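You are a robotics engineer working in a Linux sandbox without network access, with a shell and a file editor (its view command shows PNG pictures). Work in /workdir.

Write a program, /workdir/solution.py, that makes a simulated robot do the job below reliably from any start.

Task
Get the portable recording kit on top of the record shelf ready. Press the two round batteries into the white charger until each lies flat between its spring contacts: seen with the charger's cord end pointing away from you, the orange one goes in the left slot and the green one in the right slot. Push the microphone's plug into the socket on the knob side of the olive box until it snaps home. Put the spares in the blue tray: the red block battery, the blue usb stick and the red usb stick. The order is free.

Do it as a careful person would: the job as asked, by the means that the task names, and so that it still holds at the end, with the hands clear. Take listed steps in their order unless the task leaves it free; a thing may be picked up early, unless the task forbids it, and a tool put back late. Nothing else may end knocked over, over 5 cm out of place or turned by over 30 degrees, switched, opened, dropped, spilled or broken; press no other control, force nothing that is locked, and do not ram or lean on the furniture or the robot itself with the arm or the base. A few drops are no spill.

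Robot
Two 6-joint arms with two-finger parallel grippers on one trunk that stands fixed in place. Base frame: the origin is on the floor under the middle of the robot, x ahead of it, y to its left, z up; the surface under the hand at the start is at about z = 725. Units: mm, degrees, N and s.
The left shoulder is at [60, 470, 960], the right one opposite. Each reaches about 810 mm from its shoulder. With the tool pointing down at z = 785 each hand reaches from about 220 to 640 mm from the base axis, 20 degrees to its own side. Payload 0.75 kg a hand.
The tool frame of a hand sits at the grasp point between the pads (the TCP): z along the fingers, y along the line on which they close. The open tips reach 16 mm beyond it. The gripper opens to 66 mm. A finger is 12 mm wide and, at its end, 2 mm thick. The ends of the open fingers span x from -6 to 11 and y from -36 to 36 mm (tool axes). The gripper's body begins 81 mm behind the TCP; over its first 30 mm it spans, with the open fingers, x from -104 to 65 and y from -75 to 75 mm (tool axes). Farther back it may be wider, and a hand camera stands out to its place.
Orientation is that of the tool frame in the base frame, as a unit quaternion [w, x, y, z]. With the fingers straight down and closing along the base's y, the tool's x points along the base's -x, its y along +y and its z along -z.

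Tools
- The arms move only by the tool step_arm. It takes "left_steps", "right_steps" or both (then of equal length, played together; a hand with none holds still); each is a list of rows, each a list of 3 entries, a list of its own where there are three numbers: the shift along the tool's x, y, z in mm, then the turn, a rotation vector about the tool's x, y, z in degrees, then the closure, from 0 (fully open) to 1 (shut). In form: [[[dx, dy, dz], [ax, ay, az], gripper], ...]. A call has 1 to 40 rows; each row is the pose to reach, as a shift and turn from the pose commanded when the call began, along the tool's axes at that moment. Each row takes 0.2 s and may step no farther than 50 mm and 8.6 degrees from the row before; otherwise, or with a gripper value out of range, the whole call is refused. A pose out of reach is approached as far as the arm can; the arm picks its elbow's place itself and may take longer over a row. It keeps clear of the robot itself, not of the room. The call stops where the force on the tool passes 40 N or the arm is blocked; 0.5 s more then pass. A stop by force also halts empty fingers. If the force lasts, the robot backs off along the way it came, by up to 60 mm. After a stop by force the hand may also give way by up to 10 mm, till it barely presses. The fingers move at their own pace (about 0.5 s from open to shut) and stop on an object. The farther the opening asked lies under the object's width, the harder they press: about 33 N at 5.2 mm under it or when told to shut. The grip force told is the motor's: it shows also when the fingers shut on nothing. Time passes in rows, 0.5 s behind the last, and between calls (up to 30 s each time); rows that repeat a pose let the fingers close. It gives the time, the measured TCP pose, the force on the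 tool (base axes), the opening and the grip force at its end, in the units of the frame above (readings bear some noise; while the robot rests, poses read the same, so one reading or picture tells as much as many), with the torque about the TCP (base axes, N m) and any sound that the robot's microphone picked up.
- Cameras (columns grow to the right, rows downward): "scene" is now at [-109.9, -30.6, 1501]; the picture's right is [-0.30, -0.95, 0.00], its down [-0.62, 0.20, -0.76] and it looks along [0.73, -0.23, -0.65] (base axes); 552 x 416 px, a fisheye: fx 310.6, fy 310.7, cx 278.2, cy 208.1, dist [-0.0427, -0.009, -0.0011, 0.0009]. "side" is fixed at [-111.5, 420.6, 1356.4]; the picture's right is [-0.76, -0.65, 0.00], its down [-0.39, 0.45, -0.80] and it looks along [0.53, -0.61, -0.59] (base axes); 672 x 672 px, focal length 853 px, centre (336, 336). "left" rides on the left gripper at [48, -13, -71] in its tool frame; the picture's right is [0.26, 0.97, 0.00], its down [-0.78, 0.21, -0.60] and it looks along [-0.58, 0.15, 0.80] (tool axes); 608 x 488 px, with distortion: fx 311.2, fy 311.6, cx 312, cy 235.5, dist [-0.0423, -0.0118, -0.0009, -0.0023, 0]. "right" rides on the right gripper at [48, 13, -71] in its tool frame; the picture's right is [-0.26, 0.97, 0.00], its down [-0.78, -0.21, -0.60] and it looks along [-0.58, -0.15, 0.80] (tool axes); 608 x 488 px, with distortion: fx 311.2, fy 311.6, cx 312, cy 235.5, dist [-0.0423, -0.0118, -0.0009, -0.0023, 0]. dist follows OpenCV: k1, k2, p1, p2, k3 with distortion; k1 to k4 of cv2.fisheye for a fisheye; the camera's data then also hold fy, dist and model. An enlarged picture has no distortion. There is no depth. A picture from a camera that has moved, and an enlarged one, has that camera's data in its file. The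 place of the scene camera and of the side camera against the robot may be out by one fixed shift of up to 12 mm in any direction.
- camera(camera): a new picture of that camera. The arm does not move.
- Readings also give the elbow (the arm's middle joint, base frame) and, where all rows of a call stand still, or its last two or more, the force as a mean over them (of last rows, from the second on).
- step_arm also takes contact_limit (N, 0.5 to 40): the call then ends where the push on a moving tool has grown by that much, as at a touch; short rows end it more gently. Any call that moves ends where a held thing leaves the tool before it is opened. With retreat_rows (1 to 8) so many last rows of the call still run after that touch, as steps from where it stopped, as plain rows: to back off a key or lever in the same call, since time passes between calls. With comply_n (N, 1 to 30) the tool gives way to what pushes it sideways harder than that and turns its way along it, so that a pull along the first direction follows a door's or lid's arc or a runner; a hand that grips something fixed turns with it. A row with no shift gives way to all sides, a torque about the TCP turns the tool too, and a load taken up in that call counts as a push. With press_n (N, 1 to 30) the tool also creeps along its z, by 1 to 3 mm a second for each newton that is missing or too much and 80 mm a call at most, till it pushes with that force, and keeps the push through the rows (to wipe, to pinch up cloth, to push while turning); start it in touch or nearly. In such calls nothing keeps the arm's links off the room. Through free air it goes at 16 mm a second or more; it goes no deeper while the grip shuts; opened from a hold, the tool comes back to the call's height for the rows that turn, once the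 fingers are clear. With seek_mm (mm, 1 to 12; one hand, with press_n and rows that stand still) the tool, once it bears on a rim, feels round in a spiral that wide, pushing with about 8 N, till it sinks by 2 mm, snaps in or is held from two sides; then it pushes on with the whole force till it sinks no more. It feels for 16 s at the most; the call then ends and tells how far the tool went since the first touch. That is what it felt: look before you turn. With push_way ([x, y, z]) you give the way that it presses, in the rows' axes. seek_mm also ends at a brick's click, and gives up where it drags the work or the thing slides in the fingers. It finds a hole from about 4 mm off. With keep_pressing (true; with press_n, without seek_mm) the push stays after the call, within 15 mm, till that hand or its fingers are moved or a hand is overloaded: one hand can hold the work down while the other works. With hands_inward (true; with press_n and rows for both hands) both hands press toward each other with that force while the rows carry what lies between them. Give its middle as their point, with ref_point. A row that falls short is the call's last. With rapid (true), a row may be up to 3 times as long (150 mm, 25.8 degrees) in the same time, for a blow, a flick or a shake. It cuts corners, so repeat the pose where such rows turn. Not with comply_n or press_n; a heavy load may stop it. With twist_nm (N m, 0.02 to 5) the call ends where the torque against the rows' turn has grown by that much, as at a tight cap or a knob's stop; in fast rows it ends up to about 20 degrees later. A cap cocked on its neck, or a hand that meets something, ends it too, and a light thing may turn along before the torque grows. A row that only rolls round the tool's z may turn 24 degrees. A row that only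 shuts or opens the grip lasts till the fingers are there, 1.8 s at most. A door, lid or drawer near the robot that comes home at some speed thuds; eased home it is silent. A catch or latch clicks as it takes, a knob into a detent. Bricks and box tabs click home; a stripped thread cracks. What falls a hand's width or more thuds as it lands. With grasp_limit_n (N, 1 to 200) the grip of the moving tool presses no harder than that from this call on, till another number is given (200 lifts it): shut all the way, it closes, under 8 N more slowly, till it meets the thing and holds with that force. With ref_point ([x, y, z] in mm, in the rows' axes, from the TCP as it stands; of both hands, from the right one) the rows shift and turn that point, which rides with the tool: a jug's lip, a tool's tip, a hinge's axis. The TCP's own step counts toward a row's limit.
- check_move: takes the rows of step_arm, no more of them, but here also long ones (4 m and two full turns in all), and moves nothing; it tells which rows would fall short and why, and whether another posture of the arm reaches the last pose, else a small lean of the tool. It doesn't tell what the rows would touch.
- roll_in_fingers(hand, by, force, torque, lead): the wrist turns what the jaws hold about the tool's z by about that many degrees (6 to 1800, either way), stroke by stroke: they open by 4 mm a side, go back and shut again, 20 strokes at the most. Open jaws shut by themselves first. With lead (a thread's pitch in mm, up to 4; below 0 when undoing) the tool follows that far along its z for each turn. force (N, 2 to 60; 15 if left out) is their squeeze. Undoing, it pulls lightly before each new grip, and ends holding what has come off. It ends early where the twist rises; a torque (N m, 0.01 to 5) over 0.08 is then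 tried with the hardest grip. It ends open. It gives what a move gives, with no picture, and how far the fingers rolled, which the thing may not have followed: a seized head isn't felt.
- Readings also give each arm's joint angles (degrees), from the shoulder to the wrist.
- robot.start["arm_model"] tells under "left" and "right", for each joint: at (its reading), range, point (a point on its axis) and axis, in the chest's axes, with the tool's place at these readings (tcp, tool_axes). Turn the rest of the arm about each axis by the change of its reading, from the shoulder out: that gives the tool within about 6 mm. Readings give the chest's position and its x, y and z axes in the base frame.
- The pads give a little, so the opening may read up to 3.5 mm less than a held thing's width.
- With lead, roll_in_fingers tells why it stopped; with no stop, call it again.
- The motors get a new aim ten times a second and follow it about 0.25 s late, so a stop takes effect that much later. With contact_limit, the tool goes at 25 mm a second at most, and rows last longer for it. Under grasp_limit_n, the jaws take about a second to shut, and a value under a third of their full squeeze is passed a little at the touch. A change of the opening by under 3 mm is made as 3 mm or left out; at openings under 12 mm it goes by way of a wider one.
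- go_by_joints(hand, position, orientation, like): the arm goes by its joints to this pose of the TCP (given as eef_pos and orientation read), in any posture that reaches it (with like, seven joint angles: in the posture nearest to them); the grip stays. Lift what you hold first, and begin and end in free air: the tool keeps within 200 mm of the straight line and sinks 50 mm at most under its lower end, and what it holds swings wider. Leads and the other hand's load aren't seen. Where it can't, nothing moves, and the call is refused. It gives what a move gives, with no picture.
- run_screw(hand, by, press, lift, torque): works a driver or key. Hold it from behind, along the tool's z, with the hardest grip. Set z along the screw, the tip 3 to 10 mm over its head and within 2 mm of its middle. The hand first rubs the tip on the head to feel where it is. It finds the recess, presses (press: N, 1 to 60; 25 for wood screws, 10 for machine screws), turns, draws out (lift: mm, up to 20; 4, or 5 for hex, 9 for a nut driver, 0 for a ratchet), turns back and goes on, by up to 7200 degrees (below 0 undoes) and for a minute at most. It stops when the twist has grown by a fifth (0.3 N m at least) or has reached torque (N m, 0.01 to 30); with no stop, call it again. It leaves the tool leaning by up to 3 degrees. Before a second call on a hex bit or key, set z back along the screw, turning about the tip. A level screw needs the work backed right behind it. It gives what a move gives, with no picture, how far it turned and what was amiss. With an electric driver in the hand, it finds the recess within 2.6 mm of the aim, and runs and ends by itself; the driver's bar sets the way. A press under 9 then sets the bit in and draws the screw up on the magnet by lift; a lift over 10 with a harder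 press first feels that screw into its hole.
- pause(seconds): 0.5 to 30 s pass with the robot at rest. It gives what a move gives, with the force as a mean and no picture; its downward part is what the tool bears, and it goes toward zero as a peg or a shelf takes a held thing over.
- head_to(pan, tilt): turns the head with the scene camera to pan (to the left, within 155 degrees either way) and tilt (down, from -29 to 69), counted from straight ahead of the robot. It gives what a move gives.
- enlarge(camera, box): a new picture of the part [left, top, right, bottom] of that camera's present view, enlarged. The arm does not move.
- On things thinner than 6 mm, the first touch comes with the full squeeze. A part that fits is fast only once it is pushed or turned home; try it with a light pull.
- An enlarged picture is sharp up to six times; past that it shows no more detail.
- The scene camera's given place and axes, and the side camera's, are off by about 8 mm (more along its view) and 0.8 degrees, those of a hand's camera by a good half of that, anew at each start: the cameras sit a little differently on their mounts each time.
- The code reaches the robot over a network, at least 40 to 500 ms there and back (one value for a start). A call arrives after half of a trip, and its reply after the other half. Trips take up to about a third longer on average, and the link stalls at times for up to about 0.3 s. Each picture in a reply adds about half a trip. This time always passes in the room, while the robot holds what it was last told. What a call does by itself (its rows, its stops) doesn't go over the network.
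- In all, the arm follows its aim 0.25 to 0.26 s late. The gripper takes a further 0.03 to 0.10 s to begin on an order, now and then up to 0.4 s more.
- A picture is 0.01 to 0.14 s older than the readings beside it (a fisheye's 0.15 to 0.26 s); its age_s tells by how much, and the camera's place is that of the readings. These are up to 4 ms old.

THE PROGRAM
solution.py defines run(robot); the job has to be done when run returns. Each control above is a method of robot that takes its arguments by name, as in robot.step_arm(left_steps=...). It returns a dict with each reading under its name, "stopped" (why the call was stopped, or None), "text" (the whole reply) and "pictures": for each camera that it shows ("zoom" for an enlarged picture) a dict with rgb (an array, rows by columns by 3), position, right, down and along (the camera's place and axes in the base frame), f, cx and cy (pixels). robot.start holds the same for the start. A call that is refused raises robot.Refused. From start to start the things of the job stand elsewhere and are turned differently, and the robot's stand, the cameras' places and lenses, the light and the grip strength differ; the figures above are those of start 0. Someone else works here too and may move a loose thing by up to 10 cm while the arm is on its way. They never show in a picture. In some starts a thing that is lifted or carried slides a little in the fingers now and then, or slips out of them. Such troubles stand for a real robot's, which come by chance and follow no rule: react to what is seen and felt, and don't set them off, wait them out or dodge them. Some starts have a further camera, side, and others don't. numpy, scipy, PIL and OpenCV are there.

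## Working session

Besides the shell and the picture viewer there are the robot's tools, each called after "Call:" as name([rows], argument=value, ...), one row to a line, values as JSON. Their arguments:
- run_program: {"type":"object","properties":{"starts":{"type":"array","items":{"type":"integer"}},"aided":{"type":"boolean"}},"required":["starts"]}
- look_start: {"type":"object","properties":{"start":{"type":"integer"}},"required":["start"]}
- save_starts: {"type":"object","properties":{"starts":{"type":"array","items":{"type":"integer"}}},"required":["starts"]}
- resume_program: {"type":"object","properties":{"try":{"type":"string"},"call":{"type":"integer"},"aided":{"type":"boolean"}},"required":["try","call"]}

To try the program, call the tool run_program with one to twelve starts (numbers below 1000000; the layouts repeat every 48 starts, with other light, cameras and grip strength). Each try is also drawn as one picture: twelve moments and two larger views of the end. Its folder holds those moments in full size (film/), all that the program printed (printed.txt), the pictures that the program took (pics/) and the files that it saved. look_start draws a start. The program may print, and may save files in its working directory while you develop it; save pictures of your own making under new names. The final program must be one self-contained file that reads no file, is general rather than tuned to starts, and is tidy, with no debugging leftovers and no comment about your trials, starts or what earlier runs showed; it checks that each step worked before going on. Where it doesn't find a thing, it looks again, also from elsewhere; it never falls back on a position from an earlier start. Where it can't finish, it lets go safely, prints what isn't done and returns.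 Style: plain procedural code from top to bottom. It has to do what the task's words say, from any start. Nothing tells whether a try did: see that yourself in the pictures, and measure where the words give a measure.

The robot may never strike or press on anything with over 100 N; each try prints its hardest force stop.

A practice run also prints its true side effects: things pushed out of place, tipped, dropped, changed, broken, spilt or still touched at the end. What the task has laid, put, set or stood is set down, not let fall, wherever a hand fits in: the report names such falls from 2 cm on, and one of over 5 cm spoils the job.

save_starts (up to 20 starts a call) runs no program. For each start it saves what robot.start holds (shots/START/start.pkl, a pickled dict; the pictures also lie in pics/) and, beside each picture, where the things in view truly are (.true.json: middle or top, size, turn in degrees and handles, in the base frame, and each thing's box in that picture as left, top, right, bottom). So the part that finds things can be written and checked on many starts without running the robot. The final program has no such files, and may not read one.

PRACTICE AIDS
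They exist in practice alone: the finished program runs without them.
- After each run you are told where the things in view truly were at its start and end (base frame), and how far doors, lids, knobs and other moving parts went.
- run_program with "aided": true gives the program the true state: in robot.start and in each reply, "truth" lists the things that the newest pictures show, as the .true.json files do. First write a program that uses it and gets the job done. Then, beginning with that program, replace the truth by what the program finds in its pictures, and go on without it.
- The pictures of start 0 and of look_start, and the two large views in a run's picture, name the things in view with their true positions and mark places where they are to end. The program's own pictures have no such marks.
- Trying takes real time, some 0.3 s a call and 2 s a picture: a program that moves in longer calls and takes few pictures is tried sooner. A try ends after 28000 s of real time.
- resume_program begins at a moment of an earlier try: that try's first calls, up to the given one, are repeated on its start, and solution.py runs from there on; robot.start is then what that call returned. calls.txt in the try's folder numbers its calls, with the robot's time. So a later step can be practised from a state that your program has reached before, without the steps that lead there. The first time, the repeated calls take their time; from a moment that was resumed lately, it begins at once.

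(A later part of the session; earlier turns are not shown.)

```bash
cd /workdir && cat src/d_cal.py src/e_see.py
```

```text
# ---------------------------------------------------------------- calibration on the wood grain

MAP_CORNER = np.array([200.0, -480.0])         # the grain is compared on a 1 mm grid that starts here
MAP_SIZE = (500, 900)
SHELF = 725.0                                  # rough height of the shelf; the calibration refines it
# Survey poses of the left arm, mirrored for the right one: x, y, z, yaw, lean, roll.
SURVEY = [(300, 130, 1000, 0, -22, 0), (340, 200, 880, 45, -15, -10), (390, 120, 850, 85, 0, 12),
          (360, 80, 900, 30, -22, 12), (370, 150, 840, -10, 8, -14), (380, 130, 960, -45, -20, 0),
          (390, 190, 840, -90, -15, 12), (430, 130, 860, -135, 5, -10), (440, 150, 900, -175, -10, 10),
          (400, 200, 900, -100, 15, -8), (360, 230, 960, -20, -25, 0)]


def chroma(view):
    """Log colour ratios (red to green, green to blue) and brightness of a view, and those of its wood."""
    if "warm" not in view:
        rgb = cv2.GaussianBlur(view["rgb"].astype(np.float32), (0, 0), 0.8) + 6
        view["warm"], view["yellow"] = np.log(rgb[..., 0] / rgb[..., 1]), np.log(rgb[..., 1] / rgb[..., 2])
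        view["light"] = rgb.max(-1)
    if "wood" not in view:
        wood = (np.abs(view["warm"] - 0.33) < 0.22) & (np.abs(view["yellow"] - 0.58) < 0.32) & (view["light"] > 70)
        view["wood"] = (np.array([np.median(view[key][wood]) for key in ("warm", "yellow", "light")])
                        if wood.sum() > 2000 else np.array([0.28, 0.48, 160.0]))
    return view["warm"] - view["wood"][0], view["yellow"] - view["wood"][1], view["light"] / view["wood"][2]


def bare_wood(view):
    """Mask of the pixels that show nothing but the shelf."""
    warm, yellow, light = chroma(view)
    level = cv2.GaussianBlur(np.log(light), (0, 0), 0.7)
    edge = np.hypot(cv2.Sobel(level, cv2.CV_32F, 1, 0), cv2.Sobel(level, cv2.CV_32F, 0, 1)) / 8
    mask = (np.abs(warm) < 0.12) & (np.abs(yellow) < 0.25) & (light > 0.4) & (edge < 0.035)
    mask = cv2.morphologyEx(mask.astype(np.uint8), cv2.MORPH_OPEN, np.ones((9, 9), np.uint8))
    return cv2.erode(mask, np.ones((5, 5), np.uint8), borderType=cv2.BORDER_CONSTANT, borderValue=0)


def grain_map(view, height):
    """The grain that a view shows, laid on the map's grid and evened in contrast, and where it is valid."""
    grid = np.stack(np.broadcast_arrays(MAP_CORNER[0] + np.arange(MAP_SIZE[0])[None, :],
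                                        MAP_CORNER[1] + np.arange(MAP_SIZE[1])[:, None], height), -1)
    pixels = to_pixels(view, grid)
    distance, above = np.linalg.norm(grid - view["place"], axis=-1), view["place"][2] - height
    valid = ((sample(bare_wood(view).astype(np.float32), pixels) > 0.99) & (distance ** 2 / above < 650)
             & ((grid - view["place"]) @ view["axes"][:, 2] > 0.55 * distance)).astype(np.float32)
    level = np.log(view["rgb"][..., :2].sum(-1, dtype=np.float32) + 5)
    level = sample(cv2.GaussianBlur(level, (0, 0), float(np.clip(130 / above, 0.3, 2))), pixels)

    def blur(image, across, along):
        return (cv2.GaussianBlur(image * valid, (0, 0), across, sigmaY=along)
                / (cv2.GaussianBlur(valid, (0, 0), across, sigmaY=along) + 1e-6))

    grain = blur(level, 1.2, 1.2) - blur(level, 4, 4)
    grain = grain - 0.6 * blur(grain, 0.3, 8)          # long streaks say little about a shift along them
    return grain / np.sqrt(blur(grain * grain, 5, 5) + 1e-6) * valid, valid


def match_grain(first, second, reach):
    """Pairs of map points (x, y, x, y) at which two grain maps show the same patch."""
    half, pairs = 16, []
    cover = cv2.blur(first[1], (2 * half + 1,) * 2) * cv2.dilate(cv2.blur(second[1], (2 * half + 1,) * 2),
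                                                                 np.ones((reach, reach), np.uint8))
    rim = half + reach
    for row, column in np.argwhere(cover[rim:-rim:20, rim:-rim:20] > 0.6) * 20 + rim:
        patch = first[0][row - half:row + half + 1, column - half:column + half + 1]
        field = second[0][row - rim:row + rim + 1, column - rim:column + rim + 1]
        score = cv2.matchTemplate(field, patch, cv2.TM_CCORR) / (patch * patch).sum()
        j, i = np.unravel_index(score.argmax(), score.shape)
        if 0 < i < 2 * reach and 0 < j < 2 * reach and score[j, i] > 0.3:
            shift = [i - reach + peak_offset(*score[j, i - 1:i + 2]), j - reach + peak_offset(*score[j - 1:j + 2, i])]
            pairs.append([column, row, column + shift[0], row + shift[1]])
    if len(pairs) >= 10:
        pairs = np.array(pairs) + np.tile(MAP_CORNER, 2)
        _, agree = cv2.findHomography(pairs[:, :2], pairs[:, 2:], cv2.RANSAC, 1.2)
        if agree is not None and agree.sum() >= max(10, 0.25 * len(pairs)):
            return pairs[agree.ravel() > 0]
    return np.zeros((0, 4))


def peak_offset(before, top, after):
    return 0.5 * (before - after) / np.minimum(before - 2 * top + after, -1e-9)


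def ground_points(place, axes, rays, height):
    """Where rays of a camera meet the shelf, and the derivatives by its shift, its turn and the height."""
    rays = rays @ axes.T
    reach = rays * ((height - place[2]) / rays[:, 2])[:, None]
    slope = rays[:, :2, None] / rays[:, 2, None, None]
    by_shift = np.eye(3)[None, :2] - slope * UP
    by_turn = np.radians(np.cross(reach[:, None, :], by_shift))
    return (place + reach)[:, :2], np.concatenate([by_shift, by_turn], 2), slope


def adjust(arms, views, links, height):
    """Fits the joint offsets, the camera mounts and the shelf's height to the matched grain.

    Unknowns: 12 for each arm, the height, and a small error of its own for each view.
    """
    spread = np.r_[np.tile([0.8, 0.6, 0.6, 2.5, 2.5, 2.5, 5, 5, 5, 0.4, 0.4, 0.4], 2), 10,
                   np.tile([0.3, 0.3, 0.3, 0.05, 0.05, 0.05], len(views))]
    x = np.zeros(len(spread))
    for k, arm in enumerate(arms):
        x[12 * k:12 * k + 12] = np.r_[arm["offset"], arm["mount"][0] - arm["given_mount"][0],
                                      turn_of(arm["mount"][1] @ arm["given_mount"][1].T)]
    x[24] = height - SHELF
    for tolerance in (20, 8, 3, 1, 0.6, 0.6, 0.6):
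        height, cameras = SHELF + x[24], []
        for n, view in enumerate(views):
            first, own = 12 * (view["arm"] is arms[1]), slice(25 + 6 * n, 31 + 6 * n)
            jacobian = forward(view["arm"], view["q"] + view["arm"]["offset"])[2]
            chain = np.zeros((6, len(x)))
            chain[:, first:first + 6] = jacobian
            chain[:3, first:first + 6] += np.radians(np.cross(jacobian[3:].T, view["place"] - view["tcp"]).T)
            chain[:3, first + 6:first + 9] = chain[3:, first + 9:first + 12] = view["tool"]
            chain[:, own] = np.eye(6)
            cameras.append((view["place"] + x[own][:3], turn(x[own][3:]) @ view["axes"], chain))
        normal, gradient, misses = np.diag(spread ** -2.0), x / spread ** 2, []
        for i, j, rays_i, rays_j in links:
            a, by_a, slope_a = ground_points(*cameras[i][:2], rays_i, height)
            b, by_b, slope_b = ground_points(*cameras[j][:2], rays_j, height)
            miss = a - b
            local = np.concatenate([by_a, -by_b, slope_a - slope_b], 2)
            # Misses count as angles; else they would shrink with the cameras' height.
            above = cameras[i][0][2] + cameras[j][0][2] - 2 * height
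            local[:, :, [2, 8, 12]] -= miss[:, :, None] / above * [1, 1, -2]
            weight = 4 / (1 + (miss * miss).sum(1) / tolerance ** 2)
            chain = np.r_[cameras[i][2], cameras[j][2], np.eye(len(x))[24:25]]
            normal += chain.T @ np.einsum("n,nki,nkj->ij", weight, local, local) @ chain
            gradient += chain.T @ np.einsum("n,nki,nk->i", weight, local, miss)
            misses.append(np.linalg.norm(miss, axis=1))
        x -= np.linalg.solve(normal, gradient)
        for arm, part in zip(arms, x[:24].reshape(2, 12)):
            arm["offset"] = part[:6].copy()
            arm["mount"] = (arm["given_mount"][0] + part[6:9], turn(part[9:]) @ arm["given_mount"][1])
        for view in views:
            place_view(view)
    return SHELF + x[24], np.median(np.concatenate(misses))


def calibrate(arms, views):
    """Calibrates both arms from their views of the shelf and returns the shelf's height."""
    height = SHELF
    for reach in (36, 12, 4):
        maps, links = [grain_map(view, height) for view in views], []
        for j, second in enumerate(views):
            for i, first in enumerate(views[:j]):
                if (reach > 20 and j - i > 3) or (maps[i][1] * maps[j][1]).sum() < 5000:
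                    continue
                pairs = match_grain(maps[i], maps[j], reach)
                if len(pairs):
                    points = np.insert(pairs, [2, 4], height, axis=1)
                    links.append((i, j, (points[:, :3] - first["place"]) @ first["axes"],
                                  (points[:, 3:] - second["place"]) @ second["axes"]))
        if len(links) < len(views) / 2:
            raise Failed("too little of the shelf's grain was matched to calibrate the arms")
        height, miss = adjust(arms, views, links, height)
        print(f"calibration: {len(links)} pairs of views agree within {miss:.2f} mm")
    return height


def park(arm):
    swing(arm, posture(arm, np.array([300.0, 380 * arm["side"], 980]), fingers_down(-20 * arm["side"], -10)), 900)
    arm["parked"] = True


def survey(arms, shift):
    """Both arms look the shelf over from many sides."""
    views = []
    park(arms[1])
    for arm in arms:
        side = arm["side"]
        for x, y, z, yaw, lean, roll in SURVEY:
            position = (np.array([x, y, z]) + shift) * [1, side, 1]
            swing(arm, posture(arm, position, fingers_down(yaw * side, lean, roll * side)), 900)
            views.append(look(arm))
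        arm["wood"] = np.median([chroma(view) and view["wood"] for view in views[-len(SURVEY):]], axis=0)
        park(arm)
    return views


# ---------------------------------------------------------------- shapes

def slab(x0, x1, y0, y1, z0, z1):
    return np.array([[x, y, z] for x in (x0, x1) for y in (y0, y1) for z in (z0, z1)], float)


def rounded(length, width, radius, *heights):
    """Corner points of an upright prism whose outline is a rectangle with round corners."""
    angles = np.radians((np.arange(4)[:, None] * 90 + [1, 30, 60, 89]).ravel())
    way = np.c_[np.cos(angles), np.sin(angles)]
    rim = np.sign(way) * [length / 2 - radius, width / 2 - radius] + radius * way
    return np.concatenate([np.insert(rim, 2, height, axis=1) for height in heights])


def rod(x0, x1, radius, sides=16):
    angles = 2 * np.pi * np.arange(sides) / sides
    return np.array([[x, radius * np.sin(angle), radius * np.cos(angle)] for x in (x0, x1) for angle in angles])


def finger(gap, side):
    """Corner points of a finger's tapered end and of its root, in the tool frame."""
    tip, waist = slab(-0.5, 9.5, 0, 2, 16, 16), slab(-19, 17.5, 5.5, 21.5, -34, -34)
    root = np.r_[waist, slab(-23, 25, 6.5, 25, -41, -41), slab(-23, 31, 7.5, 28, -66, -50)]
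    return [(points + [0, gap / 2, 0]) * [1, side, 1] for points in (np.r_[tip, waist], root)]


def model(name, size, seed, parts):
    """A kind of thing: its size, how to spot it (cue, height, least width) and its convex parts (cue, points)."""
    return dict(name=name, size=np.array(size, float), seed=seed, parts=parts)


def round_battery(colour):
    return [model(colour + " battery", (50, 14, 14), (colour, 0, 5),
                  [(colour, ("sleeve", -24.8, 12.5, 7.1)), ("grey", ("sleeve", 12.5, 23, 7.1))])]


def plain_box(name, colour, sizes):
    return [model(name, size, (colour, size[2] / 2 - 1, 5), [(colour, rounded(*size[:2], 2, -size[2] / 2, size[2] / 2))])
            for size in sizes]


def charger_tops():
    """The charger's upper faces. Its x points to the cord end."""
    faces = [(33.5, 54.5, -35.3, 35.3, 14.5), (-55.3, -20, -35.3, 35.3, 11.5), (-20, 33.5, -10.2, 10.2, 7.5),
             (-20, 33.5, 26.8, 35.4, 7.5), (-20, 33.5, -35.4, -26.8, 7.5)]
    return [("lighter", slab(*face, face[-1])) for face in faces] + [("darker", slab(-46.2, -31.2, -26, 26, 11.5, 11.5))]


# Each thing's own frame has x along its length and z up; a thing that can lie in several ways has several models.
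MODELS = {
    "orange battery": round_battery("orange"),
    "green battery": round_battery("green"),
    "blue usb stick": plain_box("blue usb stick", "royal", [(41.5, 17.5, 8), (41.5, 8, 17.5)]),
    "red usb stick": plain_box("red usb stick", "red", [(41.5, 17.5, 8), (41.5, 8, 17.5)]),
    "block battery": plain_box("block battery", "red", [(26, 17.5, 45), (45, 26, 17.5), (45, 17.5, 26)]),
    "tray": [model("tray", (130, 85, 14), ("blue", 4, 30), [("cool", rounded(129.5, 84.5, 6, -7, 7))])],
    "charger": [model("charger", (116, 76, 29), ("white", 10, 30), charger_tops())],
    "box": [model("box", (178, 124, 52), ("olive", 26, 50), [("olive", rounded(176, 122, 3, 26.5, 21))])],
    "plug": [model("plug", (36, 12, 12), ("black", 0, 7), [("grey", rod(-18, 17, 5.9)), ("grey", rod(20, 43.5, 2.8))])],
}
SOCKET_MODEL = model("socket", (2, 12, 12), None, [("darker", rod(0, 0, 3)), ("lighter", rod(0, 1.8, 5.9, 6))])

# A colour is where all of its margins are positive; warm, yellow and light are measured against the wood.
COLOURS = {
    "orange": lambda warm, yellow, light: (warm - 0.2, yellow - warm + 0.05),
    "red": lambda warm, yellow, light: (warm - 0.5 * yellow - 0.24, warm - yellow - 0.1),
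    "green": lambda warm, yellow, light: (-warm - 0.45, yellow + 0.3),
    "blue": lambda warm, yellow, light: (-warm - 0.6 * yellow - 0.56, -yellow - 0.4, light - 0.15),
    "royal": lambda warm, yellow, light: (0.6 * warm - yellow - 0.42, -warm - 0.22, light - 0.2),
    "cool": lambda warm, yellow, light: (-warm - 0.6 * yellow - 0.3,),
    "bare": lambda warm, yellow, light: (0.13 - np.abs(warm), 0.25 - np.abs(yellow), light - 0.35),
    "olive": lambda warm, yellow, light: (-warm - 0.14, warm + 0.5, yellow + 0.26, (light - 0.36) / 2),
    "grey": lambda warm, yellow, light: (-warm - 0.6 * yellow - 0.2, warm + 0.42, -yellow - 0.12),
    "white": lambda warm, yellow, light: (-yellow - 0.24, warm + 0.42, yellow + 0.58, light - 0.6),
    "black": lambda warm, yellow, light: (-warm - 0.6 * yellow - 0.2, warm + 0.42, -yellow - 0.12, 0.55 - light),
}


def cue_image(view, cue):
    """How well each pixel fits a cue: from -1 to 1 for a colour, else a measure of its brightness."""
    if cue not in view:
        if cue in COLOURS:
            view[cue] = np.clip(np.min(COLOURS[cue](*chroma(view)), axis=0) / 0.08, -1, 1).astype(np.float32)
        else:
            level = 5 * np.log(view["rgb"][..., 2].astype(np.float32) + 10)
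            view[cue] = cv2.GaussianBlur(level if cue == "lighter" else -level, (0, 0), 0.6)
    return view[cue]


def in_sight(view):
    """Mask of the pixels that the fingers leave free."""
    if "free" not in view:
        hidden = np.zeros(view["rgb"].shape[:2], np.uint8)
        for points in finger(view["gap"], 1) + finger(view["gap"], -1):
            local = (points @ view["tool"].T + view["tcp"] - view["place"]) @ view["axes"]
            local[:, 2] = np.maximum(local[:, 2], 3)
            pixels = to_pixels(view, rim_points(view, local @ view["axes"].T + view["place"], 2)[0])
            cv2.fillPoly(hidden, [np.clip(pixels, -9000, 9000).astype(np.int32)], 1)
        margin = 2 * int(view["focal"][0] / 100) + 1
        view["free"] = 1 - cv2.dilate(hidden, np.ones((margin, margin), np.uint8)).astype(np.float32)
    return view["free"]


def rim_points(view, points, spacing, ordered=False):
    """Evenly spaced points round the outline of a convex part, as a view sees it, and their directions."""
    local = (points - view["place"]) @ view["axes"]
    flat = (local[:, :2] / np.maximum(local[:, 2:], 1)).astype(np.float32)
    if not ordered:
        points = points[cv2.convexHull(flat, returnPoints=False).ravel()]
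    elif cv2.contourArea(flat, True) < 0:
        points = points[::-1]
    sides = np.roll(points, -1, axis=0) - points
    lengths = np.linalg.norm(sides, axis=1) + 1e-9
    ends = np.cumsum(lengths)
    marks = np.arange(spacing / 2, ends[-1], spacing)
    side = np.searchsorted(ends, marks)
    way = sides[side] / lengths[side, None]
    return points[side] + way * (marks - ends[side] + lengths[side])[:, None], way


def part_outline(view, thing, shape, spacing):
    """Outline of one part of a thing. A sleeve shows only its side that faces the camera, and no ends."""
    if isinstance(shape, tuple):
        _, x0, x1, radius = shape
        _, y, z = (view["place"] - thing["position"]) @ thing["rotation"]
        angles = np.arctan2(z, y) + np.linspace(-1, 1, 9) * np.arccos(min(radius / np.hypot(y, z), 1))
        arc = radius * np.c_[np.cos(angles), np.sin(angles)]
        shape = np.r_[np.insert(arc, 0, x0, axis=1), np.insert(arc[::-1], 0, x1, axis=1)]
        return rim_points(view, shape @ thing["rotation"].T + thing["position"], spacing, ordered=True)
    return rim_points(view, shape @ thing["rotation"].T + thing["position"], spacing)


# ---------------------------------------------------------------- finding things

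def edges_near(view, thing, reach):
    """Looks across a thing's outline for its edges, within `reach` mm.

    For each outline point in sight: the point, its outward normal, how far out the edge lies, and its strength.
    """
    found = []
    for cue, shape in thing["parts"]:
        points, way = part_outline(view, thing, shape, np.clip(thing["size"].max() / 40, 1, 3))
        pixels = to_pixels(view, points)
        normals = np.cross(way, points - view["place"])
        normals = unit(normals)
        outward = to_pixels(view, points + normals) - pixels
        ahead = unit(points - view["place"]) @ view["axes"][:, 2] > 0.58
        seen = ahead & (sample(in_sight(view), pixels[None])[0] > 0.99)
        if thing["name"] == "tray":                    # only its rim shows well; its outer walls lie in shadow
            seen &= points[:, 2] > thing["position"][2] + 5
        if seen.sum() < 3:
            continue
        points, normals, pixels, outward = points[seen], normals[seen], pixels[seen], outward[seen]
        step = max(reach / 10, 0.5 / np.median(np.linalg.norm(outward, axis=1)))
        count = max(int(reach / step), 2)
        track = pixels[:, None] + outward[:, None] * (np.arange(-count - 4, count + 5) * step)[:, None]
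        profile, free = sample(cue_image(view, cue), track), sample(in_sight(view), track) > 0.99
        kernel = np.array([[1, 2, 3, 3, 0, -3, -3, -2, -1]], np.float32) / 18
        strength = cv2.filter2D(profile, -1, kernel) * cv2.erode(free.astype(np.uint8), np.ones((1, 9), np.uint8))
        strength = strength[:, 3:-3]
        best = (np.minimum(strength, 1 + 0.1 * strength) * (1 - 0.4 * np.linspace(-1, 1, 2 * count + 3) ** 2))[:, 1:-1].argmax(1) + 1
        around = np.take_along_axis(strength, best[:, None] + [-1, 0, 1], 1)
        offsets = (best - count - 1 + np.clip(peak_offset(*around.T), -1, 1)) * step
        found.append(np.c_[points, normals, offsets, np.clip(around[:, 1] * 2, 0, 1), np.full(len(points), step)])
    return found


# How freely a fit may shift and turn a thing: hardly at all, as it rests level, and as it lies on something else.
STEADY = (0.15, 0.15, 0.01, 0.01, 0.01, 0.15)
LEVEL = (30, 30, 0.01, 0.01, 0.01, 40)
LOOSE = (30, 30, 6, 1, 10, 40)


def fit(views, thing, reaches=(5, 2.5, 1.5), freedom=LEVEL, frame=np.eye(3)):
    """The thing, shifted and turned until its outline lies on the edges in the views, with the fit's score."""
    thing, spread, total = dict(thing), np.array(freedom, float), np.zeros(6)
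    for reach in reaches:
        edges = np.concatenate([np.zeros((0, 9))] + [edges for view in views for edges in edges_near(view, thing, reach)])
        points, normals, offsets, strength, step = edges[:, :3], edges[:, 3:6], *edges[:, 6:].T
        rows = np.c_[normals @ frame, np.radians(np.cross(points - thing["position"], normals)) @ frame]
        change = np.zeros(6)
        for tolerance in (reach, reach / 2, reach / 4, reach / 5):
            weight = strength ** 2 / (1 + ((offsets - rows @ change) / np.maximum(tolerance, step)) ** 2) ** 2
            weight = weight / (1 + 4 * step) ** 2
            change = np.linalg.solve(rows.T * weight @ rows + np.diag(spread ** -2),
                                     rows.T @ (weight * offsets) - total / spread ** 2)
        total += change
        thing["position"] = thing["position"] + frame @ change[:3]
        thing["rotation"] = turn(frame @ change[3:]) @ thing["rotation"]
    agree = (np.abs(offsets - rows @ change) < 0.7 + step) & (strength > 0.3)
    thing["score"] = agree.sum() / (len(agree) + 10)
    # How far the place could still be off, given the edges that were found.
    known = rows[agree].T @ rows[agree] + np.diag(spread ** -2)
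    thing["doubt"] = np.sqrt(np.trace(np.linalg.inv(known)[:3, :3]))
    return thing


def top_view(views, cue, height):
    """Mask, on a 2 mm grid at a height, of the places that most views show in a colour."""
    grid = np.stack(np.broadcast_arrays(MAP_CORNER[0] + np.arange(0, MAP_SIZE[0], 2)[None, :],
                                        MAP_CORNER[1] + np.arange(0, MAP_SIZE[1], 2)[:, None], height), -1)
    votes = np.zeros(grid.shape[:2])
    for view in views:
        rays = unit(grid - view["place"])
        pixels = to_pixels(view, grid)
        weight = (rays @ view["axes"][:, 2] > 0.58) * np.maximum(-rays[..., 2] - 0.4, 0) ** 2
        votes += weight * sample(in_sight(view), pixels) * sample(cue_image(view, cue), pixels)
    return (votes > 0).astype(np.uint8)


def spot(views, kind, shelf):
    """Rough poses at which the views may show a thing of some kind."""
    cue, height, width = kind["seed"]
    length, breadth, tall = kind["size"]
    mask = top_view(views, cue, shelf + tall / 2 + height)
    mask = cv2.morphologyEx(mask, cv2.MORPH_CLOSE, np.ones((3 if width < 10 else 9,) * 2, np.uint8)) if cue != "black" else mask
    disc = cv2.getStructuringElement(cv2.MORPH_ELLIPSE, (width // 4 * 2 + 1,) * 2)
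    poses = []
    for contour in cv2.findContours(cv2.morphologyEx(mask, cv2.MORPH_OPEN, disc), cv2.RETR_EXTERNAL, cv2.CHAIN_APPROX_NONE)[0]:
        middle, sides, angle = cv2.minAreaRect(contour)
        sides = 2 * np.array(sides) + 2
        if 0.5 * length < sides.max() < 1.4 * length + tall and 0.4 * breadth < sides.min() < 1.4 * breadth + tall:
            angle += 90 * (sides[1] > sides[0])
            turns = (0, 45, 90, 135) if tall > length else (0, 180) if len(kind["parts"]) > 1 else (0,)
            poses += [(np.r_[MAP_CORNER + 2 * np.array(middle), shelf + tall / 2], spin(angle + more)) for more in turns]
    return poses


def locate(views, name, shelf, freedom=LEVEL):
    """All fits of a named thing in the views, the best one first."""
    fits = []
    for kind in MODELS[name]:
        for position, rotation in spot(views, kind, shelf):
            nearest = sorted(views, key=lambda view: -sight(view, position))[:4]
            fits.append(fit(nearest, dict(kind, position=position, rotation=rotation),
                            (12, 9, 6, 4, 2.5, 1.5), freedom, rotation))
    return sorted(fits, key=lambda thing: -thing["score"])


def sight(view, position):
    """How good a view of a place is: near, from above and not hidden."""
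    ray = position - view["place"]
    around = to_pixels(view, position + slab(-25, 25, -25, 25, 0, 0))
    free = sample(in_sight(view), around[None]).mean() * (unit(ray) @ view["axes"][:, 2] > 0.65)
    return free ** 2 * unit(ray)[2] ** 2 / np.linalg.norm(ray)
```

```bash
cd /workdir && cat src/f_plan.py
```

```text
# ---------------------------------------------------------------- planning

GRIP = np.array([5.0, 0.0, 13.0])               # middle of the pads' ends, in the tool frame
HOVER = 45                                      # the hand takes its last look from this far back
SPARES = ["red usb stick", "blue usb stick", "block battery"]
SLOTS = {"orange battery": 18.7, "green battery": -18.7}     # to the left, seen towards the cord end
GOALS = {"red usb stick": "tray", "orange battery": "charger", "green battery": "charger",
         "blue usb stick": "tray", "block battery": "tray", "plug": "box"}
TRAY_FLOOR = 4.0
BATTERY_TILT = 8
PIN_LENGTH = 25
SOCKET = np.array([-65.0, -63.0, -3.5])         # in the box's frame, whose y points away from the knob side


def lattice(x0, x1, y0, y1, z0, z1, step=14):
    """Points that fill a box."""
    ticks = [np.linspace(low, high, int((high - low) / step) + 2) for low, high in ((x0, x1), (y0, y1), (z0, z1))]
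    return np.stack(np.meshgrid(*ticks), -1).reshape(-1, 3)


def hand_points(gap):
    """Points all over the gripper, in the tool frame, and the extra room that each should have."""
    back = np.array([0, 3, 6, 10, 15, 21, 28, 36, 44, 52, 62, 75])
    fingers = np.array([[x, side * (gap / 2 + y), 16 - b] for b in back for side in (1, -1)
                        for x in np.linspace(max(-0.5 - 0.37 * b, -23), 9.5 + 0.17 * b if b < 50 else 31, 3)
                        for y in (0, min(2 + 0.4 * b, 28))])
    body = np.r_[lattice(-22, 35, -77, 77, -100, -72), lattice(-112, -36, -27, 27, -140, -95),
                 lattice(22, 66, -27, 27, -93, -69), lattice(-42, 42, -42, 42, -230, -135, 40)]
    return np.r_[fingers, body], np.r_[(16 - fingers[:, 2]) / 20, np.full(len(body), 5.0)]


def extent(thing):
    """Half the size of the box that holds a thing with its ends, which aren't always told apart."""
    more = {"blue usb stick": (11, 0, 0), "red usb stick": (11, 0, 0), "plug": (25, 0, 0), "block battery": (2, 0, 3)}
    return thing["size"] / 2 + more.get(thing["name"], 0)


def obstacles(world, *left_out):
    """Boxes (middles, axes, half sizes) round the wall and the things on the shelf."""
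    boxes = [world["wall"]]
    for name, thing in world["things"].items():
        if name in left_out:
            continue
        if name == "tray":
            pieces = [((0, side * 41.5, 0), (65, 1.5, 7)) for side in (1, -1)]
            pieces += [((side * 64, 0, 0), (1.5, 42.5, 7)) for side in (1, -1)]
        elif name == "charger":
            pieces = [((0, 0, -4.5), (58, 38, 10)), ((44, 0, 0), (10.5, 36, 14.5)), ((-37.5, 0, 0), (18, 36, 11.5))]
        elif name == "box":
            pieces = [((0, 0, 0), (89, 62, 27)), ((-30, -71, -3), (10, 10, 10)), ((50, -71, 2), (10, 10, 10))]
        else:
            pieces = [((0, 0, 0), extent(thing))]
        boxes += [(thing["position"] + thing["rotation"] @ middle, thing["rotation"], half) for middle, half in pieces]
    return [np.array(column, float) for column in zip(*boxes)]


def within(thing, point):
    """A point in a thing's own frame."""
    return (point - thing["position"]) @ thing["rotation"]


def gaps(points, boxes):
    """For each box, point and axis of the box: how far the point lies outside it."""
    middles, axes, halves = boxes
    return np.abs((points - middles[:, None]) @ axes) - halves[:, None]


def room(position, rotation, gap, boxes):
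    """The least distance between the hand in a pose and the boxes."""
    points, extra = hand_points(gap)
    return (gaps(points @ rotation.T + position, boxes).max(2) - extra).min()


def pose_cost(arm, position, rotation, gap, boxes):
    """How awkward it is to work in a pose and to come to it along the fingers; None if that can't be done."""
    q = posture(arm, position, rotation, 1)
    if q is None:
        return None
    back = position - HOVER * rotation[:, 2]
    free = min(room(point, rotation, gap, boxes) for point in (position, (position + back) / 2, back))
    if free < -1.5 or any(posture(arm, point, rotation) is None for point in (back, position + 25 * UP)):
        return None
    lean = np.degrees(np.arcsin(rotation[2, 0]))
    return (max(0, 6 - free) ** 2 + max(0, 50 - q[2]) / 2 + 2 * max(0, q[1] - 64) + max(0, 30 - q[4]) / 4 + max(0, q[4] - 105) / 3
            + max(0, abs(q[5]) - 140) / 5 + (lean + 8) ** 2 / 100)


def in_hand(thing, position, rotation):
    """A thing in the frame of the tool that closes on it; the pads centre it and square it up."""
    facing = rotation.T @ thing["rotation"]
    across = np.abs(facing[1]).argmax()
    axis = facing[:, across] * np.sign(facing[1, across])
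    swivel = np.degrees(np.cross(axis, [0, 1, 0]))
    return dict(thing, position=(thing["position"] - position) @ rotation * [1, 0, 1], rotation=turn(swivel) @ facing,
                width=thing["size"][across], skew=np.linalg.norm(swivel))


def carried(load, position, rotation):
    """A held thing in the base frame."""
    return dict(load, position=position + rotation @ load["position"], rotation=rotation @ load["rotation"])


def holding(load, position, rotation):
    """The tool pose that brings a held thing to a pose."""
    tool = rotation @ load["rotation"].T
    return position - tool @ load["position"], tool


def grasps(world, thing, skews=(0,)):
    """Ways to take a thing, the best first. A skewed grasp reaches farther; the pads then turn the thing."""
    boxes, (length, _, tall), ways = obstacles(world, thing["name"]), thing["size"], []
    # How far under the thing's middle the fingertips go.
    depth = 3.5 if thing["name"] in SLOTS else 4.0 if thing["name"] == "plug" else min(tall / 2 - 1.5, 20 - tall / 2)
    middle = thing["position"] - thing["rotation"][:, 0] * (5 if thing["name"] == "plug" else 0)
    turns = (0,) if thing["name"] == "plug" else (0, 90, 180, 270) if tall > length else (0, 180)
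    leans = (20, 25, 15) if thing["name"] == "plug" else (-20, -10, 0, 8, 15, 20, 25, 30, 35, 40, 45)
    for arm, quarter, skew, lean in product(world["arms"], turns, skews, leans):
        rotation = fingers_down(heading(thing["rotation"][:, 0]) + quarter + skew, lean)
        position = middle - rotation @ GRIP
        position[2] = middle[2] - depth - (slab(-0.5, 9.5, 0, 0, 16, 16) @ rotation[2]).min()
        load, options = in_hand(thing, position, rotation), []
        for play in (14, 8):
            gap = load["width"] + play + abs(skew) / 3
            cost = pose_cost(arm, position, rotation, gap, boxes)
            if cost is not None:
                options.append((cost + (14 - play) / 2 + skew ** 2 / 30, gap))
        if options:
            cost, gap = min(options)
            ways.append(dict(cost=cost, arm=arm, position=position, rotation=rotation, gap=gap, load=load))
    return sorted(ways, key=lambda way: way["cost"])


def slot_pose(world, name, flip=0, along=0.0, above=0.0, tilt=0.0):
    """A battery's pose in its slot, shifted towards the cord end and raised, with that end tilted down."""
    charger = world["things"]["charger"]
    return (charger["position"] + charger["rotation"] @ [6.8 + along, SLOTS[name], 10.5 + above],
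            charger["rotation"] @ turn([0, tilt, 0]) @ spin(flip))


def in_tray(world, name):
    thing, tray = world["things"][name], world["things"]["tray"]
    reach = np.abs(tray["rotation"].T @ thing["rotation"]) @ thing["size"] / 2
    return np.all(np.abs(within(tray, thing["position"]))[:2] + reach[:2] < [64.5, 42])


def tray_places(world, load):
    """Poses (cost, position, rotation) in the tray that are clear of its walls and of what lies in it."""
    tray, half, places = world["things"]["tray"], extent(load), []
    boxes = obstacles(world, load["name"])
    spots = lattice(-48, 48, -24, 24, 0, 0, 6.1)[::2]
    more = any(name not in world["things"] or not in_tray(world, name) for name in SPARES if name != load["name"])
    for yaw in range(0, 360, 15):
        rotation = tray["rotation"] @ spin(yaw)
        reach = np.abs(spin(yaw)) @ half
        outline = lattice(-half[0], half[0], -half[1], half[1], 0, 0, 8)[::2] @ rotation.T
        for spot in spots[np.all(np.abs(spots) + reach < [58, 35.5, 99], axis=1)]:
            position = tray["position"] + tray["rotation"] @ spot + UP * (TRAY_FLOOR - 7 + load["size"][2] / 2)
            points = (outline + position) * [1, 1, 0] + UP * (tray["position"][2] - 2)
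            free = gaps(points, boxes).max(2).min()
            if free > 3:
                # Things are kept towards the ends and square to the tray, which leaves room for the others.
                crowding = (60 - abs(spot[0]) + reach[0] / 2) / 6 + abs(wrap(yaw, 90)) / 10
                places.append((crowding * more + max(0, 9 - free), position, rotation))
    return places


def free_places(world, load, near):
    """Poses (cost, position, rotation) on bare shelf."""
    boxes, places = obstacles(world, load["name"]), []
    for row, column in np.argwhere(world["bare"][::12, ::12]) * 12:
        position = np.r_[MAP_CORNER + [2 * column, 2 * row], world["shelf"] + load["size"][2] / 2]
        tray = world["things"]["tray"]
        if gaps(position[None], boxes)[..., :2].max(2).min() > 42 and np.linalg.norm(position - tray["position"]) > 60:
            places += [(np.linalg.norm(position - near) / 20, position, spin(yaw)) for yaw in range(0, 360, 30)]
    return places


def goal_places(world, load):
    name = load["name"]
    if name in SLOTS:
        return [(0, *slot_pose(world, name, flip, tilt=BATTERY_TILT)) for flip in (0, 180)]
    if name == "plug":
        return [(0, *plug_pose(world, PIN_LENGTH))]
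    return tray_places(world, load)


def placings(world, arm, load, places):
    """Yields the ways in which an arm can bring what it holds to these places, roughly the best first."""
    boxes, ways = obstacles(world, load["name"]), []
    for cost, position, rotation in places:
        pose = holding(load, position, rotation)
        stretch = np.linalg.norm(to_wrist(arm, *pose))
        if stretch < 600:
            ways.append(dict(cost=cost, guess=cost + max(0, stretch - 565) / 3, pose=pose, position=position,
                             rotation=rotation))
    ways.sort(key=lambda way: way["guess"])
    for first in range(0, min(len(ways), 200), 20):
        batch = [(pose_cost(arm, *way["pose"], load["width"] + 7, boxes), way) for way in ways[first:first + 20]]
        yield from sorted((dict(way, cost=way["cost"] + cost) for cost, way in batch if cost is not None),
                          key=lambda way: way["cost"])


def direct_plan(world, thing, ways):
    """The best of these grasps from which the same arm can bring the thing to its goal, or None."""
    best, places = None, goal_places(world, thing)
    for grasp in ways if places else []:
        if best and grasp["cost"] + min(place[0] for place in places) > best["cost"] - 1:
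            break
        way = next(placings(world, grasp["arm"], grasp["load"], places), None)
        if way and (best is None or grasp["cost"] + way["cost"] < best["cost"]):
            best = dict(grasp, cost=grasp["cost"] + way["cost"], relay=None)
    return best


def plan(world, name):
    """How to take a thing: straight to its goal, or first to a place from where that can be done better."""
    thing = world["things"][name]
    ways = grasps(world, thing)
    if not ways or ways[0]["cost"] > 30:
        ways = grasps(world, thing, (0, -10, 10, -20, 20, -30, 30, -40, 40))
    best = direct_plan(world, thing, ways)
    goal = world["things"][GOALS[name]]
    places = free_places(world, thing, (thing["position"] + goal["position"]) / 2)
    for grasp in ways[:3]:
        if best and best["cost"] < grasp["cost"] + 40:
            break
        for way in islice(placings(world, grasp["arm"], grasp["load"], places), 24):
            there = dict(thing, position=way["position"], rotation=way["rotation"])
            onward = direct_plan(world, there, grasps(world, there))
            cost = grasp["cost"] + way["cost"] + onward["cost"] + 10 if onward else np.inf
            if onward and (best is None or cost < best["cost"]):
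                best = dict(grasp, cost=cost, relay=(0, way["position"], way["rotation"]))
    return best


def plug_pose(world, depth):
    """The plug's pose with its pin this deep in the socket."""
    box = world["things"]["box"]
    rotation = box["rotation"] @ spin(90)
    return box["position"] + box["rotation"] @ SOCKET + rotation[:, 0] * (depth - 43), rotation


def map_shelf(views, shelf):
    """The places where the shelf is bare for a good way round, and a box for the wall behind its far edge."""
    wood = cv2.morphologyEx(top_view(views, "bare", shelf), cv2.MORPH_OPEN, np.ones((5, 5), np.uint8))
    outline = max(cv2.findContours(wood, cv2.RETR_EXTERNAL, cv2.CHAIN_APPROX_NONE)[0], key=cv2.contourArea)
    corners = MAP_CORNER + 2 * cv2.boxPoints(cv2.minAreaRect(outline))
    first, second = corners[np.argsort(corners[:, 0])[2:]]
    axes = spin(wrap(heading(second - first) - 90, 180))
    wall = (np.r_[(first + second) / 2, shelf] + axes[:, 0] * 110, axes, (100, 900, 900))
    wood = cv2.morphologyEx(wood, cv2.MORPH_CLOSE, np.ones((3, 3), np.uint8))
    return cv2.erode(wood, cv2.getStructuringElement(cv2.MORPH_ELLIPSE, (41, 41)), borderValue=0), wall
```

```bash
cd /workdir && cat src/g_act.py
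```

```text
# ---------------------------------------------------------------- moving about

def at(arm, point):
    """Where a point of the tool frame is."""
    position, rotation = tool_pose(arm)
    return position + rotation @ point


def home_in(arm, point, goal, tolerance, tries):
    """Brings a point of the tool frame to a place, in small steps."""
    for _ in range(tries):
        miss = goal - at(arm, point)
        if np.linalg.norm(miss) < tolerance:
            break
        nudge(arm, 0.8 * miss, point)


def detour(world, arm, q, boxes):
    """How far the hand and its load must go up, and back from the wall, to pass safely in a posture."""
    position, rotation = tool_pose(arm, q)
    points = hand_points(arm["gap"])[0]
    if arm["load"]:
        corners = lattice(-1, 1, -1, 1, -1, 1, 1.5) * extent(arm["load"])
        points = np.r_[points, corners @ arm["load"]["rotation"].T + arm["load"]["position"]]
    points = points @ rotation.T + position
    outside = gaps(points, boxes)
    tops = boxes[0][:, 2] + (np.abs(boxes[1][:, 2]) * boxes[2]).sum(1)
    ground = np.where(outside[1:, :, :2].max(2) < 20, tops[1:, None], 0).max(0, initial=world["shelf"] + 14)
    return max(0, (ground + 16 - points[:, 2]).max()), max(0, 6 - outside[0, :, 0].min())


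def travel(world, arm, position, rotation):
    """Goes to a pose, low over the shelf but clear of the things on it. An idle other arm makes way first."""
    goal = posture(arm, position, rotation)
    if goal is None:
        raise Failed("a pose is out of reach")
    for other in world["arms"]:
        if other is not arm and not other["parked"] and not other["load"]:
            withdraw(world, other)
    if arm["adrift"]:
        anchor(arm)
    arm["parked"], start, origin = False, arm["q"], tool_pose(arm)[0]
    boxes = obstacles(world, arm["load"]["name"] if arm["load"] else None)
    count = int(max(np.linalg.norm(position - origin) / 22, np.abs(goal - start).max() / 5)) + 3
    postures = [start + (goal - start) * share for share in gentle(count)]
    poses = [tool_pose(arm, q) for q in postures]
    needs = np.array([detour(world, arm, q, boxes) for q in postures])
    heights = np.array([pose[0][2] for pose in poses])
    # The way goes no lower than the straight line, and rises and sinks gradually.
    lifts = np.maximum(needs[:, 0], np.interp(gentle(count), [0, 1], [origin[2], position[2]]) - heights)
    slope = 8 * np.abs(np.subtract.outer(range(count + 1), range(count + 1)))
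    lifts, backs = (np.maximum(need - slope, 0).max(1) for need in (lifts, needs[:, 1]))
    path = [start]
    for q, (point, facing), lift, back in zip(postures, poses, lifts, backs):
        shifted = inverse(arm, point + lift * UP - back * world["wall"][1][:, 0], facing, q + arm["offset"])
        raised = q + lift / forward(arm, q)[2][2, 1] * np.array([0, 1, 0, 0, -1, 0])
        path.append(raised if shifted is None or np.abs(shifted - q).max() > 30 else shifted - arm["offset"])
    rise, sink = (np.linspace(a, b, int(np.abs(b - a).max() / 1.5) + 2)[1:] for a, b in (path[:2], (path[-1], goal)))
    follow(arm, list(rise) + path[2:] + list(sink))


def withdraw(world, arm):
    """Takes an empty hand up and out of the way."""
    if tool_pose(arm)[0][2] < world["shelf"] + 120:
        travel(world, arm, np.array([330.0, 330 * arm["side"], world["shelf"] + 200]), fingers_down(-20 * arm["side"]))
    park(arm)


def viewpoint(world, arm, target, height, yaw, slant):
    """A tool pose from which the camera sees a place over the fingers, or None. It looks `slant` off the vertical."""
    rotation = fingers_down(yaw, slant - 18)
    camera = target + height * (UP - np.tan(np.radians(slant)) * spin(yaw)[:, 0])
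    position = camera - rotation @ arm["mount"][0]
    if posture(arm, position, rotation, 2) is None or room(position, rotation, 66, obstacles(world)) < 10:
        return None
    return position, rotation


def look_over(world, arm, target, count, height=200):
    """Up to so many views of a place, from different sides."""
    views, bearing = [], heading(target - arm["points"][1])
    for side in (0, 45, -45, 80, -80):
        poses = (viewpoint(world, arm, target, height, bearing + side, slant) for slant in (15, 25, 35, 45))
        pose = next((pose for pose in poses if pose), None)
        if pose and len(views) < count:
            travel(world, arm, *pose)
            if not arm["load"]:
                set_gap(arm, 66)
            views.append(look(arm))
    return views


def nearest_arm(world, position):
    return min(world["arms"], key=lambda arm: np.linalg.norm(position - arm["points"][1]))


# ---------------------------------------------------------------- keeping track of things

def convincing(thing):
    least = 0.45 if thing["name"] in SPARES or thing["name"] in SLOTS else 0.33
    return thing["score"] > least and thing["doubt"] < 1


def note(world, thing):
    """Keeps the pose of a thing that has been seen. What lies in it has moved along."""
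    old = world["things"].get(thing["name"], thing)
    swivel = spin(wrap(heading(thing["rotation"][:, 0]) - heading(old["rotation"][:, 0]), 180))
    for other in world["things"].values():
        if GOALS.get(other["name"]) == old["name"] and all(np.abs(within(old, other["position"])[:2]) < old["size"][:2] / 2):
            other.update(position=thing["position"] + swivel @ (other["position"] - old["position"]),
                         rotation=swivel @ other["rotation"])
    world["things"][thing["name"]] = thing
    world["unsure"].discard(thing["name"])


def settled(world, views, thing):
    """A small thing that turns up within the tray lies on the tray's floor."""
    tray = world["things"].get("tray")
    if tray and thing["name"] in GOALS and np.all(np.abs(within(tray, thing["position"]))[:2] < [60, 38]):
        height = world["shelf"] + TRAY_FLOOR + thing["size"][2] / 2
        if thing["position"][2] < height - 1:
            return fit(views, dict(thing, position=np.r_[thing["position"][:2], height]))
    return thing


def mistaken(world, thing):
    """Whether a fit lies on another thing of the same colour, which fits there about as well."""
    return any(other["name"] != thing["name"] and other["seed"][0] == thing["seed"][0]
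               and other["name"] not in world["unsure"] and other["score"] > thing["score"] - 0.15
               and np.linalg.norm((other["position"] - thing["position"])[:2]) < 14
               for other in world["things"].values())


def identify(world, views, name, raised=False):
    """Looks for a thing anywhere in some views, on the shelf or raised on others; tells whether it was found."""
    fits = []
    for level in (4, 12, 24, 52) if raised else (0,):
        fits += locate(views, name, world["shelf"] + level, LOOSE if raised else LEVEL)
    fits = [settled(world, views, thing) for thing in fits if thing["score"] > 0.25]
    fits = [thing for thing in fits if convincing(thing) and not mistaken(world, thing)]
    if fits:
        thing = max(fits, key=lambda thing: thing["score"])
        if name == "box" and thing["rotation"][0, 1] < 0:         # its outline is the same both ways round
            thing["rotation"] = thing["rotation"] @ spin(180)
        note(world, thing)
    return bool(fits)


def confirm(world, views, name, freedom=LEVEL):
    """Refines a thing's pose if the views show it near its known place, and tells whether they do."""
    fits = [fit(views, world["things"][name], reaches, freedom) for reaches in ((4, 2.5, 1.5), (10, 7, 4, 2.5, 1.5))]
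    thing = max(fits, key=lambda thing: thing["score"])
    if convincing(thing):
        note(world, thing)
    return convincing(thing)


def recognise(world, views, name):
    """Looks for a thing in its slot, at its known place and anywhere else on the shelf."""
    return (name in SLOTS and "charger" in world["things"] and check_battery(world, views, name)
            or confirm(world, views, name) or identify(world, views, name))


def search(world, name, arm=None):
    """Looks for a thing round its last known place, and then all over the shelf."""
    old, views = world["things"].get(name), []
    world["unsure"].add(name)
    if old:
        arm = arm or nearest_arm(world, old["position"])
        target = np.r_[old["position"][:2], world["shelf"] + old["size"][2] / 2]
        views = look_over(world, arm, target, 2, 135 if arm["load"] else 200)
        if views and recognise(world, views, name):
            return
        if arm["load"]:
            raise Failed(f"the {name} was not seen")
        if views and name in GOALS and identify(world, views, name, raised=True):
            return
    for arm in world["arms"]:
        for back, aside in ((380, 50), (380, 280), (200, 170)):
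            target = np.array([world["wall"][0][0] - back, aside * arm["side"], world["shelf"]])
            views += look_over(world, arm, target, 1, 260)
    if not (identify(world, views, name) or name in GOALS and identify(world, views, name, raised=True)):
        raise Failed(f"the {name} was not found")


def still_held(world, arm):
    """Whether the hand has its load. One that has slipped out is noted as lying somewhere below."""
    load = arm["load"]
    if load and arm["gap"] < load["width"] - 4.5:
        thing, arm["load"] = carried(load, *tool_pose(arm)), None
        thing["position"][2] = world["shelf"] + thing["size"][2] / 2
        world["things"][load["name"]] = dict(thing, rotation=spin(heading(thing["rotation"][:, 0])))
        world["unsure"].add(load["name"])
    return arm["load"] is not None


def check_load(world, arm, views, pitches=()):
    """Makes sure that the hand still holds its load, and measures how it lies between the fingers."""
    load = arm["load"]
    if not still_held(world, arm):
        raise Failed(f"the {load['name']} slipped out of the hand")
    position, rotation = tool_pose(arm)
    freedom, fits = (3, 0.7, 2, 1 + load["skew"], 8, 1 + load["skew"]), []
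    for pitch, reaches in [(0, (4,)), (0, (10, 7, 4))] + [(pitch, (7, 4)) for pitch in pitches]:
        swivel = turn([0, pitch, 0])
        start = dict(load, position=GRIP + swivel @ (load["position"] - GRIP), rotation=swivel @ load["rotation"])
        fits.append(fit(views, carried(start, position, rotation), reaches + (2.5, 1.5, 1), freedom, rotation))
    thing = max(fits, key=lambda thing: thing["score"] + 0.05 * (thing is fits[0]))
    if thing["score"] > 0.3:
        arm["load"] = dict(thing, position=(thing["position"] - position) @ rotation,
                           rotation=rotation.T @ thing["rotation"])


# ---------------------------------------------------------------- taking and setting down

def backed_off(position, rotation):
    return position - HOVER * rotation[:, 2], rotation


def grip(world, name, way):
    """Closes on a thing by a planned grasp. Tells False if a last look shows the thing to lie elsewhere."""
    arm, before = way["arm"], world["things"][name]
    if way["gap"] < arm["gap"]:
        set_gap(arm, way["gap"])
    travel(world, arm, *backed_off(way["position"], way["rotation"]))
    set_gap(arm, way["gap"])
    if not recognise(world, [look(arm)], name):
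        raise Failed(f"the {name} is not where it was")
    thing = world["things"][name]
    swivel = wrap(heading(thing["rotation"][:, 0]) - heading(before["rotation"][:, 0]))
    if np.linalg.norm(thing["position"] - before["position"]) > 6 or abs(swivel) > 8:
        return False
    rotation = spin(swivel) @ way["rotation"]
    position = thing["position"] + spin(swivel) @ (way["position"] - before["position"])
    move(arm, position + 7 * UP, rotation, pace=9)
    home_in(arm, GRIP, position + rotation @ GRIP + 4 * UP, 1.5, 5)
    home_in(arm, GRIP, position + rotation @ GRIP, 0.9, 3)
    set_gap(arm, 0)
    load = in_hand(thing, *tool_pose(arm))
    if not -4 < arm["gap"] - load["width"] < 2.5 + load["skew"] / 2:
        set_gap(arm, max(way["gap"], arm["gap"] + 6))
        raise Failed(f"the fingers didn't close properly on the {name}")
    arm["load"] = load
    return True


def lift(arm, height=22):
    position, rotation = tool_pose(arm)
    move(arm, position + height * UP, rotation, pace=6, learn=False)


def approach(world, arm, places, target):
    """Carries the load to just before the best of its places, and looks at both the load and the target there."""
    sure = target is None
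    for _ in range(4):
        way = next(placings(world, arm, arm["load"], places()), None)
        if way is None:
            raise Failed(f"the {arm['load']['name']} can't be brought to its place")
        travel(world, arm, way["pose"][0] - 25 * way["pose"][1][:, 2] + 8 * UP, way["pose"][1])
        views = [look(arm)]
        check_load(world, arm, views)
        if sure:
            return way["position"], way["rotation"]
        before = world["things"][target]
        seen = confirm(world, views, target, STEADY if target == "tray" else LEVEL)
        if not seen:
            search(world, target, arm)
        after = world["things"][target]
        sure = np.linalg.norm(after["position"] - before["position"]) < 8
        if seen and sure:
            swivel = after["rotation"] @ before["rotation"].T
            return after["position"] + swivel @ (way["position"] - before["position"]), swivel @ way["rotation"]
    raise Failed(f"the {target} doesn't stay in one place")


def let_go(world, arm):
    """Opens the fingers a little and draws them off the load."""
    relax(arm)
    position, rotation = tool_pose(arm)
    if arm["load"]:
        world["things"][arm["load"]["name"]], arm["load"] = carried(arm["load"], position, rotation), None
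    set_gap(arm, arm["gap"] + 8)
    move(arm, *backed_off(position, rotation), pace=7, learn=False)


def set_down(world, arm, places, target=None):
    """Sets the load down on the shelf or in the tray, and looks where it lies."""
    position, rotation = approach(world, arm, places, target)
    load = arm["load"]
    move(arm, *holding(load, position + 8 * UP, rotation), pace=8)
    home_in(arm, load["position"], position + 4 * UP, 1.5, 3)
    home_in(arm, load["position"], position - 0.8 * UP, 1.2, 2)
    let_go(world, arm)
    views = [look(arm)]
    if target:
        views += look_over(world, arm, world["things"][target]["position"], 1, 190)
        if not confirm(world, views, target):
            search(world, target)
    world["things"][load["name"]].update(position=position, rotation=rotation)
    if not confirm(world, views, load["name"]):
        search(world, load["name"])


# ---------------------------------------------------------------- the batteries

def seat_battery(world, arm):
    """Lowers the battery into its slot, its end first against the contact at the cord end, and presses it flat."""
    name = arm["load"]["name"]
    _, rotation = approach(world, arm, lambda: goal_places(world, arm["load"]), "charger")
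    load = arm["load"]
    move(arm, *holding(load, slot_pose(world, name, along=-2, above=18)[0], rotation), pace=6)
    for along, above, tolerance, tries in ((-2, 15, 1.0, 5), (-1.5, 9, 1.0, 3), (2.5, 5.5, 1.0, 2), (2, -1, 1.5, 2)):
        home_in(arm, load["position"], slot_pose(world, name, along=along, above=above)[0], tolerance, tries)
    bear(arm, load["position"], -6 * UP)
    let_go(world, arm)
    views = [look(arm)]
    views += look_over(world, arm, slot_pose(world, name)[0], 1, 130)
    if not (confirm(world, views, "charger") and check_battery(world, views, name)):
        raise Failed(f"the {name} was not seen on the charger")


def check_battery(world, views, name):
    """Measures how a battery lies in its slot, and tells whether the views show it there at all."""
    old = world["things"][name]
    flip = 0 if old["rotation"][:, 0] @ world["things"]["charger"]["rotation"][:, 0] > 0 else 180
    position, rotation = slot_pose(world, name, flip)
    # The white charger shines on the battery's flanks, so that less of them shows the colour.
    sleeve = dict(old, position=position, rotation=rotation, parts=[(old["seed"][0], ("sleeve", -24.3, 12.5, 6.3))])
    flat = fit(views, sleeve, (3, 2, 1.5), (2, 2, 0.3, 0.01, 0.5, 2), rotation)
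    free = fit(views, sleeve, (8, 5, 2.5, 1.5), (10, 10, 10, 0.01, 20, 20), rotation)
    thing = free if free["score"] > flat["score"] + 0.08 else flat
    seen = thing["score"] > (0.3 if thing is flat else 0.45)
    if seen:
        note(world, dict(thing, parts=old["parts"]))
    return seen


def in_slot(world, name):
    thing = world["things"][name]
    position, rotation = slot_pose(world, name)
    along, aside, above = (thing["position"] - position) @ rotation
    return abs(along) < 4 and abs(aside) < 3.5 and -5 < above + 25 * abs(thing["rotation"][2, 0]) < 3.2
```

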